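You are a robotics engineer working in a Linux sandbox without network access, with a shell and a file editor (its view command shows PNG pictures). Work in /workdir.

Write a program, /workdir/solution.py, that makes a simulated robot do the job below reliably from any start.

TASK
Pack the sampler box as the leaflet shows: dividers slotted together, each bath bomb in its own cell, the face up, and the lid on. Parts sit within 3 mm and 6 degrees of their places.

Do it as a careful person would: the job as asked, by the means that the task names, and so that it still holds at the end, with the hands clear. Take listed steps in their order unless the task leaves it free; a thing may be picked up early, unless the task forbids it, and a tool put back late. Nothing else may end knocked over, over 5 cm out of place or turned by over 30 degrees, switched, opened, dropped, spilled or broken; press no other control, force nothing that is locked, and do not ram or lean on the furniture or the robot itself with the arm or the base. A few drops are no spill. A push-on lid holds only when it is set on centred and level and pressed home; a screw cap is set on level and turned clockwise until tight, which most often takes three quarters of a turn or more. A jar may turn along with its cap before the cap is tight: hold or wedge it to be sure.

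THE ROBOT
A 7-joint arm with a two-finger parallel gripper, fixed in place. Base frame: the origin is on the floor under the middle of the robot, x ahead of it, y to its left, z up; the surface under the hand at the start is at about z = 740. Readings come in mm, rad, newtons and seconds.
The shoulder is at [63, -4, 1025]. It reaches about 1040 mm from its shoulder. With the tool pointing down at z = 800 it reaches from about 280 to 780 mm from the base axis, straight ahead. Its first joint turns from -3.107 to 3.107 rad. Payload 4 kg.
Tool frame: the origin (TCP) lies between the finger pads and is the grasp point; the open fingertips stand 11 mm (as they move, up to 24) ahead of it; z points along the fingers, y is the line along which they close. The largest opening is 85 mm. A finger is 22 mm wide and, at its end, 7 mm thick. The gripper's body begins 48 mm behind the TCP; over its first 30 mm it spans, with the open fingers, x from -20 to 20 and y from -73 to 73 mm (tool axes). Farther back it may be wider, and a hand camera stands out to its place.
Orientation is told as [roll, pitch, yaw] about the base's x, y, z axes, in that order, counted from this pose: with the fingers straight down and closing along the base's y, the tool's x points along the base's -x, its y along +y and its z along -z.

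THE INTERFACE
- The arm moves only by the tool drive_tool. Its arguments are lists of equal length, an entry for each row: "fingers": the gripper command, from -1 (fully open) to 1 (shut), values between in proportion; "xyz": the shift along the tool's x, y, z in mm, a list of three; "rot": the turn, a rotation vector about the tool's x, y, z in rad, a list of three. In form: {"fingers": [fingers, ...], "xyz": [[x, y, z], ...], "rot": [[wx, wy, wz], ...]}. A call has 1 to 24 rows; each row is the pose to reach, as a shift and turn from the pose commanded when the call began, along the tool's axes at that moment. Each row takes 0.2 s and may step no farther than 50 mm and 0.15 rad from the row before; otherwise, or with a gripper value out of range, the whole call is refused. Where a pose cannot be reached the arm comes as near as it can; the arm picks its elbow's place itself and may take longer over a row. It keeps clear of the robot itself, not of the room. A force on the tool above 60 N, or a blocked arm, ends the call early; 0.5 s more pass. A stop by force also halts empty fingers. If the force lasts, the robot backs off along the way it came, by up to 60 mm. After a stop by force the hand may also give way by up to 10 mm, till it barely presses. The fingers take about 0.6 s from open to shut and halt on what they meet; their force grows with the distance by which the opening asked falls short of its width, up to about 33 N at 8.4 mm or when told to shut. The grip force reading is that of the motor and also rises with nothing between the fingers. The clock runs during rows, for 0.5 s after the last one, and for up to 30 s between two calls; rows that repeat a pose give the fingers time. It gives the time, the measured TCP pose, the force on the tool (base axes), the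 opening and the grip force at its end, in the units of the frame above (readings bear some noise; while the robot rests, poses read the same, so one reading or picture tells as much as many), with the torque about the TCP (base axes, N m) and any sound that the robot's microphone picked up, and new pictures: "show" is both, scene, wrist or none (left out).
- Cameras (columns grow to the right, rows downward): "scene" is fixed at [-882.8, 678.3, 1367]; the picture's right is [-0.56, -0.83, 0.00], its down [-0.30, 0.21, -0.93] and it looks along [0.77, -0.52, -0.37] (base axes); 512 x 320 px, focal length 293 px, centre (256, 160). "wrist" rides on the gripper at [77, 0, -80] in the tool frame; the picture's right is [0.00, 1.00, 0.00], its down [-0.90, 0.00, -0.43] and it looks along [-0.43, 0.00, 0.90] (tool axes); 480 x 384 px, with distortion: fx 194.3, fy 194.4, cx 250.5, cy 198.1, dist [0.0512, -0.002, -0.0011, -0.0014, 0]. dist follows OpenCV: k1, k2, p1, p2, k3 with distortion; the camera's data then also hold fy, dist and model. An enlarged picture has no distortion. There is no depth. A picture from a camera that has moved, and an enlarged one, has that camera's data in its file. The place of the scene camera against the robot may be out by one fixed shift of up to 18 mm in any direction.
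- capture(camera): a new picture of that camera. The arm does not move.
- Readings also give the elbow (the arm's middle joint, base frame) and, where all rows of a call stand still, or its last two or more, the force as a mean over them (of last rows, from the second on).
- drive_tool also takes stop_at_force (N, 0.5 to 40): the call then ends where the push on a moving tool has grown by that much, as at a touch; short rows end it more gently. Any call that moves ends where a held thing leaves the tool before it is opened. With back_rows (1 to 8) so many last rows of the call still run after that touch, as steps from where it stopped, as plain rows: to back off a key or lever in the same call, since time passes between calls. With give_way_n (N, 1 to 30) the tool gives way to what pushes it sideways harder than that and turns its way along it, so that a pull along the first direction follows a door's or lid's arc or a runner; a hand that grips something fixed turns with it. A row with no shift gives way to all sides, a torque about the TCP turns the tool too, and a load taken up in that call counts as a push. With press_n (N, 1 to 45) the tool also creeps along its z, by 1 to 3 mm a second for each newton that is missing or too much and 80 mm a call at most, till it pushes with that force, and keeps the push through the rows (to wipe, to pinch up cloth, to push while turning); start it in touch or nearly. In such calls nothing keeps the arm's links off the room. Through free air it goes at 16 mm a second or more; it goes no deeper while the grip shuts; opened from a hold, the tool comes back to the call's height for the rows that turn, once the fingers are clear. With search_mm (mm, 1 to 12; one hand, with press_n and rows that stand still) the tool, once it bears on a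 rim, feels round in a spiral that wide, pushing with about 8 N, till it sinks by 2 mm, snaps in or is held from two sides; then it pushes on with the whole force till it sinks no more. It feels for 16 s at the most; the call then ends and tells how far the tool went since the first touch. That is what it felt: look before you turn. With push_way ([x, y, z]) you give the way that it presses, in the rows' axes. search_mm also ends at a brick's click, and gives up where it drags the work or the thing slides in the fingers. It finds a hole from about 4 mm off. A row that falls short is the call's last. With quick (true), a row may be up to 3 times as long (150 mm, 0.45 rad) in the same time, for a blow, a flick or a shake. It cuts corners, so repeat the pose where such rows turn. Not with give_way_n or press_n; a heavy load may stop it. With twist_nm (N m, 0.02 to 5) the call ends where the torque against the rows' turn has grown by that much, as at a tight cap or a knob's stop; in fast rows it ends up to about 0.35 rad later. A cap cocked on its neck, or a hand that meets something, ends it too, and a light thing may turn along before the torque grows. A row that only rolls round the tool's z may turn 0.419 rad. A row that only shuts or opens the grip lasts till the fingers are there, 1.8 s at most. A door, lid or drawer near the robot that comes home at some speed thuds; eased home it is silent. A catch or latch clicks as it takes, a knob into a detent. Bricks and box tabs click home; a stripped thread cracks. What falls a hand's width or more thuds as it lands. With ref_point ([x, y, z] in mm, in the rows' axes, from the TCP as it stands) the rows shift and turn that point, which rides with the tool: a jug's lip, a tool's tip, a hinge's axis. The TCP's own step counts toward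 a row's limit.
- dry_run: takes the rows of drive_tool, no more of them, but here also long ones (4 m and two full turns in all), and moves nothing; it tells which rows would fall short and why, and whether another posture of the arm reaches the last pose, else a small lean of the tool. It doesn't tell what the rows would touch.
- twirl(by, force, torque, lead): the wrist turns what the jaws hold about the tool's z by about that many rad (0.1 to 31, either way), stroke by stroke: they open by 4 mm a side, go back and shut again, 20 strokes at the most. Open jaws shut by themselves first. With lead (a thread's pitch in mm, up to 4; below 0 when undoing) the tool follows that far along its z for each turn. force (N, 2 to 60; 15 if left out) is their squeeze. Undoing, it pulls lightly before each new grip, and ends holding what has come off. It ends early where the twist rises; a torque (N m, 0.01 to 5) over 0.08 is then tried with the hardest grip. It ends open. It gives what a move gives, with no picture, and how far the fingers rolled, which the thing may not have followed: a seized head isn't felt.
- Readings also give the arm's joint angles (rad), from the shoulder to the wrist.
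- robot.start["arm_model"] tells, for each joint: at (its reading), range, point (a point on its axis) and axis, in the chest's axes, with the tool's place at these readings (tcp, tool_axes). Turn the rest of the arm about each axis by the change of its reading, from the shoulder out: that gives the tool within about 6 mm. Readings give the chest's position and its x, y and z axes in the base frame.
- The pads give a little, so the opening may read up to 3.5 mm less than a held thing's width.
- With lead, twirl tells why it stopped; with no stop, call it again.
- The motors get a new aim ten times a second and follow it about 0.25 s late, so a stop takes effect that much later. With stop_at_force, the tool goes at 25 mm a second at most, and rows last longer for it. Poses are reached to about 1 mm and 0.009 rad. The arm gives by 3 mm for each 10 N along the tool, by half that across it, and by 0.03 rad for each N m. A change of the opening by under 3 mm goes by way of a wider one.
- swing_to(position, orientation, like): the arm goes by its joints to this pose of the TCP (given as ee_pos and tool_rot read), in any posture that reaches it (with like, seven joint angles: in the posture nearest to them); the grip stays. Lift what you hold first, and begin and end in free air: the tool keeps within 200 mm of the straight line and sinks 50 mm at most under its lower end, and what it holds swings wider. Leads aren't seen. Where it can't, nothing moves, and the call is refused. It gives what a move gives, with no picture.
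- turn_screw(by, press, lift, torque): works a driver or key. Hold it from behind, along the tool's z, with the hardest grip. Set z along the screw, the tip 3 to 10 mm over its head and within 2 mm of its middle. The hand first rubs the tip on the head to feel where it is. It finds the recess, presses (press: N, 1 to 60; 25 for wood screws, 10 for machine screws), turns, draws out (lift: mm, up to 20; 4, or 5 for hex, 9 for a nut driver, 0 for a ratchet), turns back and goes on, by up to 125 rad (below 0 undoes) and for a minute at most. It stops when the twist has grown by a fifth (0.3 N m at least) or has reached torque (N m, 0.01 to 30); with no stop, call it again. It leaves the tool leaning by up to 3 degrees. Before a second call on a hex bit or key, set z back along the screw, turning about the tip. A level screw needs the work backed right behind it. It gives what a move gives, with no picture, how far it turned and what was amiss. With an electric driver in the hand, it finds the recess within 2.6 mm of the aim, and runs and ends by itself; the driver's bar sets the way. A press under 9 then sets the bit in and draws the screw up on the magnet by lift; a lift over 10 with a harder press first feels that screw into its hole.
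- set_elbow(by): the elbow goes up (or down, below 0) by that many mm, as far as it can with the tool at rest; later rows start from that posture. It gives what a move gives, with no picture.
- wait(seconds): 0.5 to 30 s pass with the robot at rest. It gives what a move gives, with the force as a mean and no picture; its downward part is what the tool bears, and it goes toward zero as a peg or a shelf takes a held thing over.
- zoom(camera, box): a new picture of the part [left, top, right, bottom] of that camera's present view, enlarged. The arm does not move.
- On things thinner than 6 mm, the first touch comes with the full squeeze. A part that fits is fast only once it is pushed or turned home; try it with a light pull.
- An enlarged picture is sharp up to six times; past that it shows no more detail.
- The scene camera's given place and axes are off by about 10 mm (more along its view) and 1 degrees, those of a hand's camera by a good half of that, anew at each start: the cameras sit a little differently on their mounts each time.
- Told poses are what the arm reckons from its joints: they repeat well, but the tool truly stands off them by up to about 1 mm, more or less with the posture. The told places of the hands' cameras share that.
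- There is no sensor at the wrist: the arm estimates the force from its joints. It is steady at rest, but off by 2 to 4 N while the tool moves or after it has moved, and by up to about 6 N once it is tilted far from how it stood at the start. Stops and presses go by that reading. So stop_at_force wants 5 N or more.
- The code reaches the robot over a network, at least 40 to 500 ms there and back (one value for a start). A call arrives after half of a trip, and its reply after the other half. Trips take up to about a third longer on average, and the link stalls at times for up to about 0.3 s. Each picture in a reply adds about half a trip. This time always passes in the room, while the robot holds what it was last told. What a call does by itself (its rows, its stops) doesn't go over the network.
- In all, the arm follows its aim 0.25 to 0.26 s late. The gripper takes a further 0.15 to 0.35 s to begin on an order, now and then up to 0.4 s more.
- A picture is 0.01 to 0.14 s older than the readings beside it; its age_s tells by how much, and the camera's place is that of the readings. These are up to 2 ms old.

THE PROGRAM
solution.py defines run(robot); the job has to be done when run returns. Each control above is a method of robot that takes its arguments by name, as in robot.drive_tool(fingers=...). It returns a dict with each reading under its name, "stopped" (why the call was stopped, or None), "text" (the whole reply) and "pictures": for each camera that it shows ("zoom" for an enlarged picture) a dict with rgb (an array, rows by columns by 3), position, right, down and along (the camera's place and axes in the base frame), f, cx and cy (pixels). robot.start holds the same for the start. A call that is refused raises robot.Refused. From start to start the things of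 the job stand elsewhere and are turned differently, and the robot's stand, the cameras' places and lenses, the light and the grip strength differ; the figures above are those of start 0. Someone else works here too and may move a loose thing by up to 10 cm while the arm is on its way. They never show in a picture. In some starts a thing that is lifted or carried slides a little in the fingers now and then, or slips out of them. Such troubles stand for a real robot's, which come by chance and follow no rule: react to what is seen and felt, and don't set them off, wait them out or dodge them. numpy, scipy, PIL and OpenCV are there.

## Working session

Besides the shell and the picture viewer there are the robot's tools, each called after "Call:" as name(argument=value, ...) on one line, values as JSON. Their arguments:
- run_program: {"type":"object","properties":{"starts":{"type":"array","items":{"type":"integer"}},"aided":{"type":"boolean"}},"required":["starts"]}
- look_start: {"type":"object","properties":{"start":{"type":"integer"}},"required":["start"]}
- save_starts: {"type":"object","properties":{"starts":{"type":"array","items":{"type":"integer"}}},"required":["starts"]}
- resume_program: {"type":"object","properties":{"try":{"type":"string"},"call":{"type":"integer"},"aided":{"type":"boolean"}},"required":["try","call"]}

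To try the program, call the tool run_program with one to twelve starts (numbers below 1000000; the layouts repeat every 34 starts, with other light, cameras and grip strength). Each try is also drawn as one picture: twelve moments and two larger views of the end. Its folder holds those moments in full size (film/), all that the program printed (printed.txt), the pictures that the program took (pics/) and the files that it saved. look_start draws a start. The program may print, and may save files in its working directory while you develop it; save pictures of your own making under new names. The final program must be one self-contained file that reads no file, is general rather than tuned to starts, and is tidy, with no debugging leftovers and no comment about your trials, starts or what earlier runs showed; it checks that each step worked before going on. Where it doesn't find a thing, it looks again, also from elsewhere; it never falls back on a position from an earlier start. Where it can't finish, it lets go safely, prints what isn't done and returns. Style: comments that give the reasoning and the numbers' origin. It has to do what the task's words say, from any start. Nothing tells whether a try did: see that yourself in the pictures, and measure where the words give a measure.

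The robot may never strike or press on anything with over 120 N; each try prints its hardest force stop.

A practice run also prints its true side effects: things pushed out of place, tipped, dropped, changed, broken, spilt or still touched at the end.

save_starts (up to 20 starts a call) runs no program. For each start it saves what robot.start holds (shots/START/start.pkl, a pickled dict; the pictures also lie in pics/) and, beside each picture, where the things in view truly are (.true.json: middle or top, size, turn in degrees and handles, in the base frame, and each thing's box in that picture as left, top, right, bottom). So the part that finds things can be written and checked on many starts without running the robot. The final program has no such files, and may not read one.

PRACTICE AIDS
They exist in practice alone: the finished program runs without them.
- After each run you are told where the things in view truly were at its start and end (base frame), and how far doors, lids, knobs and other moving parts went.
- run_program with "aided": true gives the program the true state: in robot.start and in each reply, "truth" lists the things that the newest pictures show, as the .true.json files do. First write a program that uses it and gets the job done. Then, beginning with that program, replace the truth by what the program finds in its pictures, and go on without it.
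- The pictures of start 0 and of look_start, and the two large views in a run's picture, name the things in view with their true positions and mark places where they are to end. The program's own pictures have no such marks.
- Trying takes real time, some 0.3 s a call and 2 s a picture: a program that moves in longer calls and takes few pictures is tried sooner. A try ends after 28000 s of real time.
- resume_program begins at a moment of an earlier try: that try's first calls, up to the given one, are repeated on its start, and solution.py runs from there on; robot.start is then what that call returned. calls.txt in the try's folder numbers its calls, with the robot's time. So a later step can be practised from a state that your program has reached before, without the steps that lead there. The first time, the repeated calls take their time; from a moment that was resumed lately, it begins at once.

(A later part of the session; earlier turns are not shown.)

```bash
cd /workdir; cat src/d_job.py
```

```text
# ---------------------------------------------------------------- the job

TRIES = 8    # for each part
TOUCH = 8    # N; the force reading is off by up to 4 N while the hand moves
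DETOUR = 18  # the cost of setting a bath bomb down on the way and taking it anew
NUDGES = 4   # in one try

# How far a pose may be out along and about its own axes, before a fit.
ON_TABLE = (10, 10, 0.3, FIXED, FIXED, 0.1)  # its height is known
LOOSE = (10, 10, 10, 0.05, 0.05, 0.1)

# Survey poses: distance from the shoulder, azimuth and pitch (degrees).  Together they show
# all of the table that the arm reaches, and the leaflet from three sides.
SURVEY = ((430, 5, 18), (600, 25, 30), (430, 45, 18), (600, 65, 30), (430, 85, 18))


def standing(its_kind):
    """The doubt for a part that stands upright; a bath bomb's outline tells nothing of its turn."""
    return 10, 10, its_kind.rest[1], FIXED, FIXED, 0.1 if len(its_kind.yaws) > 1 else FIXED


class Scout:
    """Knows where everything is, gets about among it, and looks for what is not known."""

    def __init__(self, robot):
        self.eyes = Eyes()
        self.arm = Arm(robot, self.eyes)
        self.table = TABLE
        self.box = self.leaflet = None
        self.home = None      # where the box was first seen
        self.loose = []       # parts that are still to be packed
        self.packed = []      # parts in their places, posed in the box
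        self.held = None      # posed in the tool's frame
        self.way_back = None  # where the hand was before it went in close
        self.surveys = 0

    def space(self, gap, without=None, load=None):
        things = [self.leaflet, self.box, *self.loose]
        things += [Thing(spot.kind, self.box.pose @ spot.pose) for spot in self.packed]
        return Space(self.arm, self.table, [t for t in things if t and t is not without], gap, load)

    def travel(self, goal):
        arm, self.way_back = self.arm, None
        space = self.space(max(arm.gap, arm.asked), load=self.held)
        if arm.wound_up:
            high = self.high_pose(480, arm.azimuth(arm.pose[:3, 3]), rad(15))
            with suppress(Short):
                arm.move(*space.route(arm.pose, high), step=28)
            if arm.pose[2, 3] > high[2, 3] - 50:
                arm.swing(high)
        arm.move(*space.route(arm.pose, goal), step=28 if self.held else 44)
        arm.raise_elbow()
        self.way_back = goal

    def high_pose(self, distance, azimuth, pitch):
        """A pose of the hand 390 above the table, well over the leaflet."""
        x, y, _ = apply(upright(self.arm.shoulder, azimuth), np.array([distance, 0, 0]))
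        return hand_poses([x, y, TABLE + 390, azimuth, pitch, 0])[0]

    def views(self, point, distances):
        """Free hand poses that show a point clear of the fingers: poses, costs, lines of sight."""
        choices = grid(every(15), rad([-12, 0, 10, 20, 30, 42, 55]), rad([-20, 0, 20]), rad([-8, -18]), distances)
        poses = hand_poses(np.c_[np.zeros((len(choices), 3)), choices[:, :3]])
        rays = poses[:, :3, 0] * np.sin(choices[:, 3:4]) + poses[:, :3, 2] * np.cos(choices[:, 3:4])
        eyes = point - rays * choices[:, 4:]
        poses = shifted(poses, eyes - poses[:, :3, :3] @ CAMERA)
        space = self.space(max(self.arm.gap, self.arm.asked), load=self.held)
        gaps = space.gaps(poses)
        good = (gaps[:, 0] > 12) & (gaps[:, 1:].min(1) > 15) & (-rays[:, 2] > 0.5)
        good &= ~self.eyes.hidden(eyes[:, None], point + ring(22, 0, 6)).any(1)
        if not good.any():
            raise Mishap('no place was found to look from')
        cost = 3 * np.arccos(-rays[:, 2]) + 2 * abs(choices[:, 2]) - choices[:, 3] + np.log(choices[:, 4])
        return poses[good], cost[good], rays[good]

    def go_and_see(self, point, distance, like=None):
        """Brings the camera over a point, with the hand turned much as it is or is to be."""
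        poses, cost, _ = self.views(point, [distance, 1.3 * distance])
        turn = apart(poses, self.arm.pose if like is None else like)[1]
        self.travel(poses[np.argmin(cost + 0.5 * turn)])

    def survey(self):
        """Pictures of the whole table, each time from elsewhere."""
        turn = (0, -10, 10)[self.surveys % 3]
        self.surveys += 1
        if not self.held:
            self.arm.asked = 85.0  # the table's near side shows between the fingers
        poses = [self.high_pose(distance, rad(azimuth + turn), rad(pitch)) for distance, azimuth, pitch in SURVEY]
        if self.box:
            self.travel(poses[0])
        else:
            with suppress(Short):
                self.arm.move(shifted(self.arm.pose, (poses[0] - self.arm.pose)[2, 3] * UP))
            self.arm.swing(poses[0])
        pictures = []
        for pose in poses:
            self.arm.move(pose)
            pictures.append(self.arm.look())
        return pictures

    def workspace(self):
        """Middle and half width of the square that holds all that the arm can reach of the table."""
        return np.r_[self.arm.shoulder[:2] + [430, 380], self.table], 560

    def find_furniture(self, pictures):
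        """The lid, and then the leaflet.  Gives the pictures with the lid erased: it looks like the leaflet's."""
        pictures = [Picture(self.eyes, picture.data, picture.hand, picture.gap) for picture in pictures]
        middle, radius = self.workspace()
        self.loose, self.eyes.sheet = [], None
        for lid in self.notice(pictures, LID, middle, radius, 1):
            for picture in pictures:
                picture.erase(apply(lid.pose, LID.hull * [1.1, 1.1, 1]))
        # Picture by picture, since some show it from behind.
        matches = [scan([picture], LEAFLET, middle + [150, 150, 0], radius)[0] for picture in pictures]
        score, pose = max(matches, key=lambda match: match[0])
        if score > 0.55:
            showing = [picture for picture, match in zip(pictures, matches) if match[0] > 0.8 * score]
            self.leaflet = Thing(LEAFLET, fit(showing, LEAFLET, pose, ON_TABLE, (14, 10, 6, 4))[0])
        if self.leaflet:
            self.eyes.sheet = self.leaflet.pose @ SHEET
        return pictures

    def find_parts(self, pictures):
        middle, radius = self.workspace()
        for its_kind in (FACE, *ROUND.values()):
            self.notice(pictures, its_kind, middle, radius, 4)
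        # The dividers' rack shares a pan with the lid.  Far from it, hoses look much like
        # them, and so does the print along the foot of the leaflet.
        for lid in [thing for thing in self.loose if thing.kind is LID]:
            for its_kind in (TEAL, GOLD):
                found = self.notice(pictures, its_kind, lid.place, 300, 6)
                found = [thing for thing in found if not self.leaflet
                         or (abs(inv(self.leaflet.pose) @ thing.pose)[:2, 3] > [230, 135]).any()][:2]
                self.loose = [thing for thing in self.loose if thing.kind is not its_kind or thing in found]

    def notice(self, pictures, its_kind, middle, radius, count):
        """Scans for a kind of part and brings the list of loose parts up to date."""
        found = []
        for score, pose in scan(pictures, its_kind, np.r_[middle[:2], self.table + its_kind.rest[0]], radius, count):
            places = [self.box.pose @ spot.pose for spot in self.packed if spot.kind is its_kind]
            if score < its_kind.least or any(apart(pose, place)[0] < 20 for place in places):
                continue
            same = [t for t in self.loose if t.kind is its_kind and apart(t.pose, pose)[0] < 20]
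            thing = same[0] if same else Thing(its_kind, pose)
            thing.pose, thing.score = pose, score
            self.loose += [] if same else [thing]
            found.append(thing)
        return found

    def calibrate(self):
        """Finds the camera's true seat on the hand, and the table's height, from the empty box.

        Views from all sides tell a shift of the camera from a shift of the box, leaning
        views give the heights, near and far ones tell a turn of the camera from a shift.
        """
        poses, _, rays = self.views(self.box.place + FLOOR * UP, [215, 340])
        poses = poses[(rays[:, 2] < -np.cos(rad(27))) & (poses[:, 2, 2] < -np.cos(rad(36)))]
        chosen = [poses[np.argmax(poses[:, 2, 3])]]
        while len(chosen) < 7:
            nearest = np.min([np.dot([1, 200], apart(poses, pose)) for pose in chosen], 0)
            chosen.append(poses[nearest.argmax()])
        chosen.sort(key=lambda pose: wrap(yaw_of(pose) - self.arm.azimuth(self.box.place)))
        sights = []
        for pose in chosen:
            self.travel(pose)
            picture = self.arm.look(self.box.bounds(20))
            score, pose = scan([picture], BOX, self.box.place, 30)[0]
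            pose, share = fit([picture], EMPTY_BOX, pose, LOOSE, (9, 6, 4, 2.5, 1.5, 1.5))
            if share > 0.5:
                points, planes, contrast, _ = find_edges(picture, EMPTY_BOX, pose, 1.5)
                sights.append((picture.told, points, planes @ picture.camera[:3, :3], contrast))
                box = pose
        if len(sights) < 6:
            raise Mishap('the box is not where it was seen')

        def misses(x):
            pose, mount = upright(x[:3], x[3]), frame(x[4:7], x[7:])
            return np.concatenate([(apply(inv(told @ mount) @ pose, points) * planes).sum(1) * contrast
                                   for told, points, planes, contrast in sights])

        x = least_squares(misses, np.r_[box[:3, 3], yaw_of(box), np.zeros(6)], loss='soft_l1', f_scale=0.3,
                          x_scale=[1, 1, 1, 0.01, 1, 1, 1, 0.01, 0.01, 0.01]).x
        if np.percentile(abs(misses(x)), 80) > 1.0:
            raise Mishap('the box moved while it was measured')
        self.box.pose, self.table, self.eyes.mount = upright(x[:3], x[3]), x[2], frame(x[4:7], x[7:])

    def get_bearings(self):
        pictures = self.survey()
        # Most of what is bright in these pictures is the table.
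        self.eyes.neutral = np.median(np.vstack([p.chroma[(p.light > 0.85) & ~p.fingers()] for p in pictures]), 0)
        score, pose = scan(self.find_furniture(pictures), BOX, *self.workspace())[0]
        if score < 0.45:
            raise Mishap('the box was not found')
        self.box = Thing(BOX, pose)
        self.home = self.box.place if self.home is None else self.home
        self.calibrate()
        if norm(self.home - self.box.place) < 25:  # no more than the survey's own error
            self.home = self.box.place
        self.find_parts(self.find_furniture(pictures))

    def measure_box(self, picture):
        """Follows the box by its rim; tells whether it is still about where it was.

        Shoved by over 4, it still fits on two walls of four; then the fit is begun from all around.
        """
        def fit_from(shift):
            return fit([picture], BOX, self.box.pose @ frame(shift), ON_TABLE, (4, 2.5, 1.5, 1.5))

        pose, share = fit_from((0, 0, 0))
        if share < 0.85:
            pose, share = max(map(fit_from, grid([0, -6, 6], [0, -6, 6], [0])), key=lambda result: result[1])
        if share < 0.68:
            return False
        self.box.pose = upright((*pose[:2, 3], self.table), yaw_of(pose))
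        return True

    def look_in_box(self, like=None):
        """A near picture of the box, which is searched for if it has been moved."""
        for distance in (215, 330, 420):
            self.go_and_see(self.box.place + 20 * UP, distance, like)
            picture = self.arm.look(self.box.bounds(10) if distance < 300 else None)
            if self.measure_box(picture) and distance < 300:
                return picture
            score, pose = scan([picture], BOX, self.box.place, 140)[0]
            if score > 0.35:
                # The box looks the same after half a turn: keep to the side that was begun.
                yaw = yaw_of(self.box.pose)
                pose = upright(pose[:3, 3], yaw + wrap(yaw_of(pose) - yaw, np.pi))
                self.box.pose = fit([picture], BOX, pose, ON_TABLE, (9, 6, 4, 2.5))[0]
                self.go_and_see(self.box.place + 20 * UP, 215, like)
                picture = self.arm.look(self.box.bounds(10))
                if self.measure_box(picture):
                    return picture
        raise Mishap('the box was not found again')

    def search(self, its_kind, place):
        """Looks around a place; someone may have moved a part by 100, or it may have rolled."""
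        self.go_and_see(np.r_[place[:2], self.table + 20], 300)
        self.notice([self.arm.look()], its_kind, place, 170, 3)

    def look_all_over(self):
        pictures = self.find_furniture(self.survey())
        self.look_in_box()
        self.find_parts(pictures)

    def cell_of(self, pose):
        """The cell of the box that a pose lies in, or None."""
        place = (inv(self.box.pose) @ pose)[:2, 3]
        return np.round(place / CELL).astype(int) if abs(place).max() < WALL else None

    def trouble(self, thing):
        """For choosing among like parts: a sure match first, and then the one at the handiest distance."""
        if self.cell_of(thing.pose) is not None:
            return -1
        hidden = self.eyes.hidden(thing.place + 400 * UP, thing.place + ring(40, 0, 6)).any()
        unsure = max(1.4 * thing.kind.least - thing.score, 0)
        return abs(norm((thing.place - self.arm.shoulder)[:2]) - 500) + 400 * hidden + 1e4 * unsure

    def find_roll(self, thing, doubtful):
        """Finds how a round bath bomb has rolled, if it shows a crease or is doubted otherwise."""
        first = self.arm.look(thing.bounds(0))
        depth, axis = find_belt(first, thing.place + 17 * UP)
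        if depth < 0.6 and not doubtful:
            return
        # The marbling may mimic a crease.  Seen along the belt, the outline settles that,
        # and shows at which end the flat is.
        poses, cost, rays = self.views(thing.place + 17 * UP, [150, 190])
        self.travel(poses[np.argmin(cost + 15 * abs(rays @ axis) - 5 * norm(rays[:, :2], axis=1))])
        pictures, options = [first, self.arm.look(thing.bounds(6))], []
        ends = [axis @ thing.pose[:3, :3] * side for side in (1, -1)]
        for thing.roll in [np.zeros(3)] + [unit(np.cross(UP, end)) * np.arccos(end[2]) for end in ends]:
            pose, share = fit(pictures, thing.shape, thing.pose, standing(thing.kind))
            options.append((share - 0.05 * thing.roll.any(), pose, thing.roll))
        _, thing.pose, thing.roll = max(options, key=lambda option: option[0])
```

```bash
cd /workdir; cat src/a_shapes.py
```

```text
"""Packs the sampler box: teal dividers, gold dividers, three rows of bath bombs, lid.

Everything is found with the wrist camera: first roughly, in a survey from high up,
then closely, by fitting each part's known outline to a near picture.  The camera's
mount is calibrated on the box's dots.  Each part is measured again in the fingers
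before it goes in, and in the box afterwards.  A bath bomb that lies off its dot is
nudged there, one that has rolled over is stood up, and a step that failed is done anew.

Units are mm, rad and N.  A pose is a 4x4 matrix in the base frame.
"""
from collections import Counter
from contextlib import suppress
from types import SimpleNamespace

import cv2
import numpy as np
from scipy.ndimage import gaussian_filter1d, map_coordinates
from scipy.optimize import least_squares
from scipy.spatial.transform import Rotation

rad = np.radians
inv = np.linalg.inv
norm = np.linalg.norm


class Mishap(Exception):
    """A step did not work out; the text says how."""


class Bump(Mishap):
    """The hand met something where nothing was known to be."""


class Short(Mishap):
    """The arm did not get to a pose."""


class NoRoom(Mishap):
    """No pose of the hand is both within reach and clear of things."""


# ---------------------------------------------------------------- geometry

UP = np.array([0.0, 0.0, 1.0])


def wrap(angle, period=2 * np.pi):
    return (angle + period / 2) % period - period / 2


def unit(v):
    return v / norm(v, axis=-1, keepdims=True)


def frame(place=(0, 0, 0), turn=(0, 0, 0)):
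    """Pose from a place and a rotation vector."""
    pose = np.eye(4)
    pose[:3, :3] = Rotation.from_rotvec(turn).as_matrix()
    pose[:3, 3] = place
    return pose


def upright(place, yaw=0.0):
    return frame(place, yaw * UP)


def yaw_of(pose):
    return np.arctan2(pose[..., 1, 0], pose[..., 0, 0])


def tilt_of(pose):
    return np.arccos(np.clip(pose[2, 2], -1, 1))


def apply(pose, points):
    return points @ pose[:3, :3].T + pose[:3, 3]


def shifted(poses, by):
    poses = poses.copy()
    poses[..., :3, 3] += by
    return poses


def apart(a, b):
    """Distance and angle between poses."""
    trace = (a[..., :3, :3] * b[..., :3, :3]).sum((-1, -2))
    return (norm(a[..., :3, 3] - b[..., :3, 3], axis=-1),
            np.arccos(np.clip((trace - 1) / 2, -1, 1)))


def grid(*axes):
    """All combinations of the values, one to a row."""
    return np.stack(np.meshgrid(*axes, indexing='ij'), -1).reshape(-1, len(axes)).astype(float)


def ring(radius, z, count):
    angle = np.arange(count) * 2 * np.pi / count
    return np.c_[radius * np.cos(angle), radius * np.sin(angle), np.full(count, float(z))]


def fourfold(points):
    return np.vstack([apply(upright((0, 0, 0), k * np.pi / 2), points) for k in range(4)])


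def hand_poses(rows):
    """Tool poses from rows of x, y, z, heading, pitch, roll.

    With all angles zero the fingers point down and the camera is on the +x side.
    The heading turns the camera's side about the vertical; a positive pitch swings
    the fingers toward that side, which lifts the camera.
    """
    rows = np.atleast_2d(rows)
    poses = np.tile(np.eye(4), (len(rows), 1, 1))
    turn = Rotation.from_euler('ZYX', rows[:, 3:] * [1, -1, 1])
    poses[:, :3, :3] = turn.as_matrix() * [1, -1, -1]
    poses[:, :3, 3] = rows[:, :3]
    return poses


# ---------------------------------------------------------------- the kit
# Sizes were measured in close pictures.  A part's origin is the middle of its underside.

TABLE = 740.0           # from the robot's description; the calibration refines it
FLOOR, RIM = 4.0, 46.0  # the box's floor and rim above the table
CELL = 56.65            # from one dot on the box's floor to the next
WALL = 84.0             # from the box's middle to the inside of a wall
DIVIDER = 28.0          # a divider's height
LID_TOP, LID_SEAT = 20.5, 28.0  # lid's top face above its edge; that edge above the table

# The dots' colours by cell.  The box's x runs along the purple dots, as do its guides.
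DOTS = {(-1, 1): 'pink', (0, 1): 'blue', (1, 1): 'green',
        (-1, 0): 'purple', (0, 0): 'gold', (1, 0): 'purple',
        (-1, -1): 'green', (0, -1): 'blue', (1, -1): 'pink'}

# Hue (degrees), usual and greatest strength of each colour in the plane of log(R/G) and
# log(B/G), counted from the table's own colour, so that light and colour cast drop out.
# The bath bombs are pastel: what is more vivid than they are is something else.
COLOURS = {'pink': (28, 0.22, 0.75), 'purple': (70, 0.25, 0.9), 'blue': (131, 0.3, 0.75),
           'green': (-148, 0.2, 0.75), 'teal': (176, 0.45, 9), 'gold': (-76, 0.45, 9)}


def block(centre, half, rounding=0.0):
    """An obstacle: a cuboid, grown all round by the rounding."""
    return frame(centre), np.array(half, float), rounding


def square_edges(layer, across, along, z, way):
    """Edge samples on a square's four sides; the layer falls outward (1) or inward (-1)."""
    points = grid([across], along, [z])
    same = np.ones((len(points), 1))
    return layer, fourfold(points), fourfold(same * [way, 0, 0]), fourfold(same * [0, 1, 0])


def dot_edges(cell, colour):
    out = ring(1, 0, 12)
    return colour, 9.8 * out + [*np.multiply(cell, CELL), FLOOR], out, np.cross(UP, out)


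def kind(name, **facts):
    """What is known of a kind of thing.

    marks     (colour, points, weight): where that colour shows (+) and where not (-)
    least     the score of those marks from which it counts as found
    rest      how high above the table it stands at first (pans: 4), and the doubt of that
    yaws      the turns to try when scanning for it
    hull      corners of its convex body, whose outline shows in its colour
    edges     further edges: (layer, points, way in which the layer falls, tangents)
    solids    its body as an obstacle;  balls: the same as spheres, when it is carried
    symmetry  the turn about its axis after which it fits its place again
    skew      the cost of going in at any other turn
    headings  the hand's headings to choose from;  leans: its (pitch, roll)
    hold      the height on its axis that the fingers aim at, and how far short they stop
    width     the opening that is read when it is held; opening, squeeze, release: as asked
    play      how far it may move in the fingers, along and about the tool's axes
    lift      the height by which it is clear of what it stood in
    entry     the height above its place at which it is clear of the box
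    drops     for a bath bomb, the heights above its place at which it may be let go
    dome      for a bath bomb, the sphere that its top is part of: height of the middle, radius
    spreads   the openings with which the fingertips may be set on that top to nudge it
    bite      how much deeper they go after the touch
    """
    return SimpleNamespace(**{'name': name, 'hull': None, 'edges': [], 'drops': None, 'skew': np.inf, **facts})


FIXED = 1e-3  # a doubt so small that a fit leaves that part of a pose alone


def every(step, span=360):
    return rad(np.arange(0, span, step))


BOX = kind(
    'box', yaws=every(4, 180),
    # Half way up between a dot and a bath bomb lying on it: either will do.
    marks=[(colour, ring(4, 12, 3) + [*np.multiply(cell, CELL), 0], 1 / 9)
           for cell, colour in DOTS.items()],
    # The rim, 168 inside and 174 outside, is lit from above: brighter than all around it.
    edges=[square_edges('light', across, np.linspace(-76, 76, 20), RIM, way)
           for across, way in ((WALL, -1), (WALL + 3, 1))],
    solids=[block((x, y, RIM / 2), (1.5 if x else 87, 1.5 if y else 87, RIM / 2))
            for x, y in ((85.5, 0), (-85.5, 0), (0, 85.5), (0, -85.5))]
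    # The pairs of posts that guide the teal dividers.
    + [block((x, y, 18), (3.5, 8, 18)) for x, y in grid([-80.5, 80.5], [-CELL / 2, CELL / 2])])
EMPTY_BOX = kind('box', edges=BOX.edges + [dot_edges(*dot) for dot in DOTS.items()])

# The leaflet is an A3 sheet that leans back by 28 degrees over a 420 x 193 base, on two
# ribs.  It is known by its three teal pictures of the lid.  Its solids are grown by
# 8 mm, as it is only seen from afar.
SHEET = frame((0, -96.5, 3), (rad(62), 0, 0))
SHEET_SIZE = (420.0, 297.0)
LID_PICTURES = np.array([[(-123.5, 84, 0), (-60, 70, 0), (-78, 12, 0), (-141.5, 26, 0)],
                         [(67, 79, 0), (137, 79, 0), (137, 9, 0), (67, 9, 0)],
                         [(33, 159, 0), (80, 148.5, 0), (67.5, 105, 0), (20.5, 115.5, 0)]])


def on_sheet(scale):
    """The lid pictures' corners, drawn toward their middles or pushed away from them."""
    middles = LID_PICTURES.mean(1, keepdims=True)
    points = apply(SHEET, (middles + scale * (LID_PICTURES - middles)).reshape(-1, 3))
    points[:, 2] = np.round(points[:, 2] / 10) * 10  # few heights make for a quick scan
    return points


def sheet_edges(share):
    corners = apply(SHEET, LID_PICTURES)
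    sides = (np.roll(corners, -1, 1) - corners).reshape(-1, 3)
    return ('teal', corners.reshape(-1, 3) + share * sides,
            np.cross(SHEET[:3, 2], unit(sides)), unit(sides))


LEAFLET = kind(
    'leaflet', yaws=every(3), marks=[('teal', on_sheet(0.55), 1), ('teal', on_sheet(1.4), -1)],
    edges=[sheet_edges(share) for share in (0.15, 0.3, 0.7, 0.85)],
    solids=[(SHEET @ frame((0, 148.5, 0)), np.array([210, 148.5, 1.5]), 8.0)]
    + [block((x, 0.165 * z, z), (2, 96.5 - 0.36 * (z - 22), 22), 8.0)
       for x in (-126, 126) for z in range(22, 264, 44)])


def divider(colour):
    """A card 166 x 3 x 28 with bevelled corners.

    The fingers pinch it flat, so the hand can only lean in the card's own plane.
    """
    along = np.linspace(-70, 70, 13)
    return kind(
        colour + ' divider', colour=colour, least=0.18, rest=(FLOOR, 0.5), yaws=every(2, 180),
        marks=[(colour, grid(along, [0], [25]), 0.7),
               (colour, grid(along, [-16, 16], [25]), -1),
               (colour, grid([-80, -77, 77, 80], [0], [25]), 0.3),
               (colour, grid([-92, -89, -86, 86, 89, 92], [0], [25]), -0.4)],
        hull=np.vstack([grid([-x, x], [-1.5, 1.5], [z])
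                        for x, z in ((81, 0), (83, 2), (83, 24), (80.5, DIVIDER))]),
        solids=[block((0, 0, 14), (83, 1.5, 14))],
        balls=grid(np.linspace(-76, 76, 9), [0], [7, 21], [7]),
        symmetry=np.pi, headings=every(180), leans=rad(grid(range(-15, 36, 5), [0])),
        hold=(14, 0), width=3, opening=18, squeeze=0, release=14,
        play=(3, 0.7, 1.5, 0.005, 0.01, 0.01), lift=36, entry=46)


def round_bomb(colour):
    """A ball of radius 19 on a small flat; a belt of radius 20 runs round its middle, 17 up.

    Belt and fingers together are too wide for a cell, so it is held by the fingertips
    3.5 above its middle (from 6 on it pops out), and let go just over the floor.
    """
    return kind(
        colour + ' bath bomb', colour=colour, least=0.45, rest=(2, 3), yaws=[0.0],
        marks=[(colour, ring(13.5, 18, 12), 1), (colour, ring(30, 18, 16), -1)],
        hull=np.vstack([ring(19 * np.cos(a), 17 + 19 * np.sin(a), 36) for a in rad(np.arange(-60, 81, 10))]
                       + [ring(19.9, z, 36) for z in (15.5, 18.5)]),
        solids=[block((0, 0, 17), (0, 0, 0), 20)], balls=np.array([[0, 0, 19, 19.0]]),
        symmetry=rad(15), headings=every(15),
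        leans=rad(np.vstack([grid(range(-15, 16, 5), range(-15, 16, 5)),
                             grid(range(22, 65, 6), [-15, 0, 15])])),
        hold=(17, 3.5), width=35.2, opening=48, squeeze=27, release=36,
        play=(3, 0.5, 0.3, FIXED, FIXED, FIXED), lift=15, entry=44,
        drops=np.arange(3, 15), dome=(17, 19), spreads=(15, 18, 21, 25, 28), bite=0.5)


TAPER = 0.85  # where it is held, a round bath bomb narrows by this much for each mm further up


def rolling(turn):
    """The motion that turns a round bath bomb about its middle by a rotation vector."""
    return frame(17 * UP, turn) @ frame(-17 * UP)


TEAL, GOLD = divider('teal'), divider('gold')
ROUND = {colour: round_bomb(colour) for colour in ('pink', 'blue', 'green', 'purple')}

# The face: a straight band of radius 21 and height 10 under a dome that ends at 21.  Only the
# band gives a hold, and band and fingers are wider than a cell: it is let go over the dividers.
FACE = kind(
    'face bath bomb', colour='gold', least=0.4, rest=(2, 3), yaws=[0.0],
    marks=[('gold', ring(16, 12, 12), 1), ('gold', ring(30, 10, 16), -1)],
    hull=np.vstack([ring(r, z, 36) for r, z in
                    ((21, 0), (21, 10), (18, 14.5), (14, 18), (8, 20.3), (2, 21))]),
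    solids=[block((0, 0, 5), (5, 5, 0), 16)], balls=np.array([[0, 0, 16, 16.0]]),
    symmetry=np.pi, skew=25, headings=every(15),
    leans=rad(np.vstack([grid(range(-18, 43, 6), [0])])),
    hold=(4.5, 0), width=41, opening=54, squeeze=31, release=47,
    play=(2, 0.5, 1.5, FIXED, FIXED, FIXED), lift=15, entry=20,
    drops=np.arange(20, 36), dome=(-4.5, 26), spreads=(25, 29), bite=2)
# Points on the two lenses of its glasses, which lie along its x.
LENSES = np.vstack([ring(r, 18, 4 * r) + [x, 3.8, 0] for r in (2, 4, 6) for x in (-9.3, 9.3)])
FACE_YAW = rad(59)  # of the glasses in the box, as the leaflet draws them

# The lid is 182 square, crossed by ribbons 18.4 wide, and is carried by its bow.
LID = kind(
    'lid', colour='teal', least=0.5, rest=(FLOOR, 2), yaws=every(3, 90),
    marks=[('teal', fourfold(grid([20, 50, 82], [20, 50, 82], [LID_TOP])), 1),
           ('teal', fourfold(grid([104], [-60, 60], [LID_TOP])), -0.5),
           ('teal', fourfold(grid([35, 60, 85], [0], [LID_TOP])), -0.5)],
    hull=grid([-91, 91], [-91, 91], [0, LID_TOP]),
    edges=[square_edges('teal', 9.2, np.r_[-86:-31:6, 32:87:6], LID_TOP, -1)],
    solids=[block((0, 0, 11), (91, 91, 11)), block((0, 0, 25), (0, 0, 0), 20)],
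    balls=grid(np.linspace(-82, 82, 6), np.linspace(-82, 82, 6), [11], [13]),
    symmetry=np.pi / 2, headings=every(45), leans=rad(grid(range(0, 37, 3), [0])),
    hold=(25, 0), width=42, opening=62, squeeze=0, release=58,
    play=(4, 4, 4, 0.04, 0.04, 0.04), lift=25, entry=26)


class Thing:
    """One thing on the table, in the hand or in the box."""

    def __init__(self, its_kind, pose, score=1.0):
        self.kind, self.pose, self.score = its_kind, pose, score
        self.roll = np.zeros(3)  # how a round bath bomb has rolled; its pose stays upright
        self.handy = False       # whether it was set down here to be taken anew

    @property
    def place(self):
        return self.pose[:3, 3]

    @property
    def shape(self):
        """Its kind, with the hull turned as it has rolled."""
        return kind(**{**vars(self.kind), 'hull': apply(rolling(self.roll), self.kind.hull)})

    def bounds(self, margin):
        """Corners of a cuboid around it, with a margin at the sides."""
        x, y, z = self.kind.hull.max(0) if self.kind.hull is not None else (87, 87, RIM)
        return apply(self.pose, grid([-x - margin, x + margin], [-y - margin, y + margin], [0, z]))

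    def solids(self):
        return [(self.pose @ pose, half, rounding) for pose, half, rounding in self.kind.solids]


# The leaflet's steps in their order: the parts of each, posed in the box.
STEPS = [
    [Thing(TEAL, upright((0, side * CELL / 2, FLOOR))) for side in (1, -1)],
    [Thing(GOLD, upright((side * CELL / 2, 0, FLOOR), np.pi / 2)) for side in (1, -1)],
    *[[Thing(ROUND[DOTS[x, y]], upright((x * CELL, y * CELL, FLOOR))) if x or y
       else Thing(FACE, upright((0, 0, FLOOR), FACE_YAW)) for x in (-1, 0, 1)] for y in (1, 0, -1)],
    [Thing(LID, upright((0, 0, LID_SEAT)))]]


# ---------------------------------------------------------------- the hand's shape

CAMERA = np.array([77.0, 0.0, -80.0])  # in the tool frame, from the robot's description


def tip_ahead(gap):
    """How far the fingertips stand ahead of the TCP (found by touching the table)."""
    return np.interp(gap, [20, 42, 60, 85], [24, 22.3, 18.8, 11])


def finger_edges(gap):
    """Points (tool frame) on the fingers' outer edges.

    Measured by pushing a wall with them: each is a pad, 22 x 7, backed from 6 above its
    tip by a spine that is 13.4 wide and brings it to a thickness of 14.
    """
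    def outer(half, thickness, first):
        edge = np.vstack([grid([-half, half], [0], np.arange(0, 30)),
                          grid(np.linspace(-half, half, 7), [0], [0])])
        return (edge + [0, gap / 2 + thickness, first - tip_ahead(gap)]) * [1, 1, -1]

    finger = np.vstack([outer(11, 7, 0), outer(6.7, 10.7, 5.8), outer(6.7, 13.9, 8)])
    return np.vstack([finger, finger * [1, -1, 1]])


def finger_balls(gap, side):
    """Spheres (x, y, z, radius; tool frame) for one finger: pad, spine and linkage."""
    y, tip = gap / 2, tip_ahead(gap)
    pad = grid([-7.5, 7.5], [y + 3.5], tip - np.array([3.5, 14, 25]), [3.5])
    spine = grid([0], [y + 7], tip - np.array([13, 24]), [7])
    links = [[0, y + 10, tip - 42, 14], [0, y + 20, tip - 57, 15],
             [0, 53, -65, 20], [0, 25, -68, 22]]
    return np.vstack([pad, spine, links]) * [1, side, 1, 1]


def hand_balls(gap):
    """The whole hand: fingers, body, camera and cable plug, the last three with 3 mm to spare."""
    body = [[0, 48, -88, 21], [0, -48, -88, 21], [62, 25, -155, 27], [62, -25, -155, 27],
            [82, 0, -92, 31], [55, 0, -105, 23], [-50, 0, -118, 27]]
    return np.vstack([finger_balls(gap, 1), finger_balls(gap, -1), body,
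                      grid([0], [0], range(-105, -320, -35), [49])])
```

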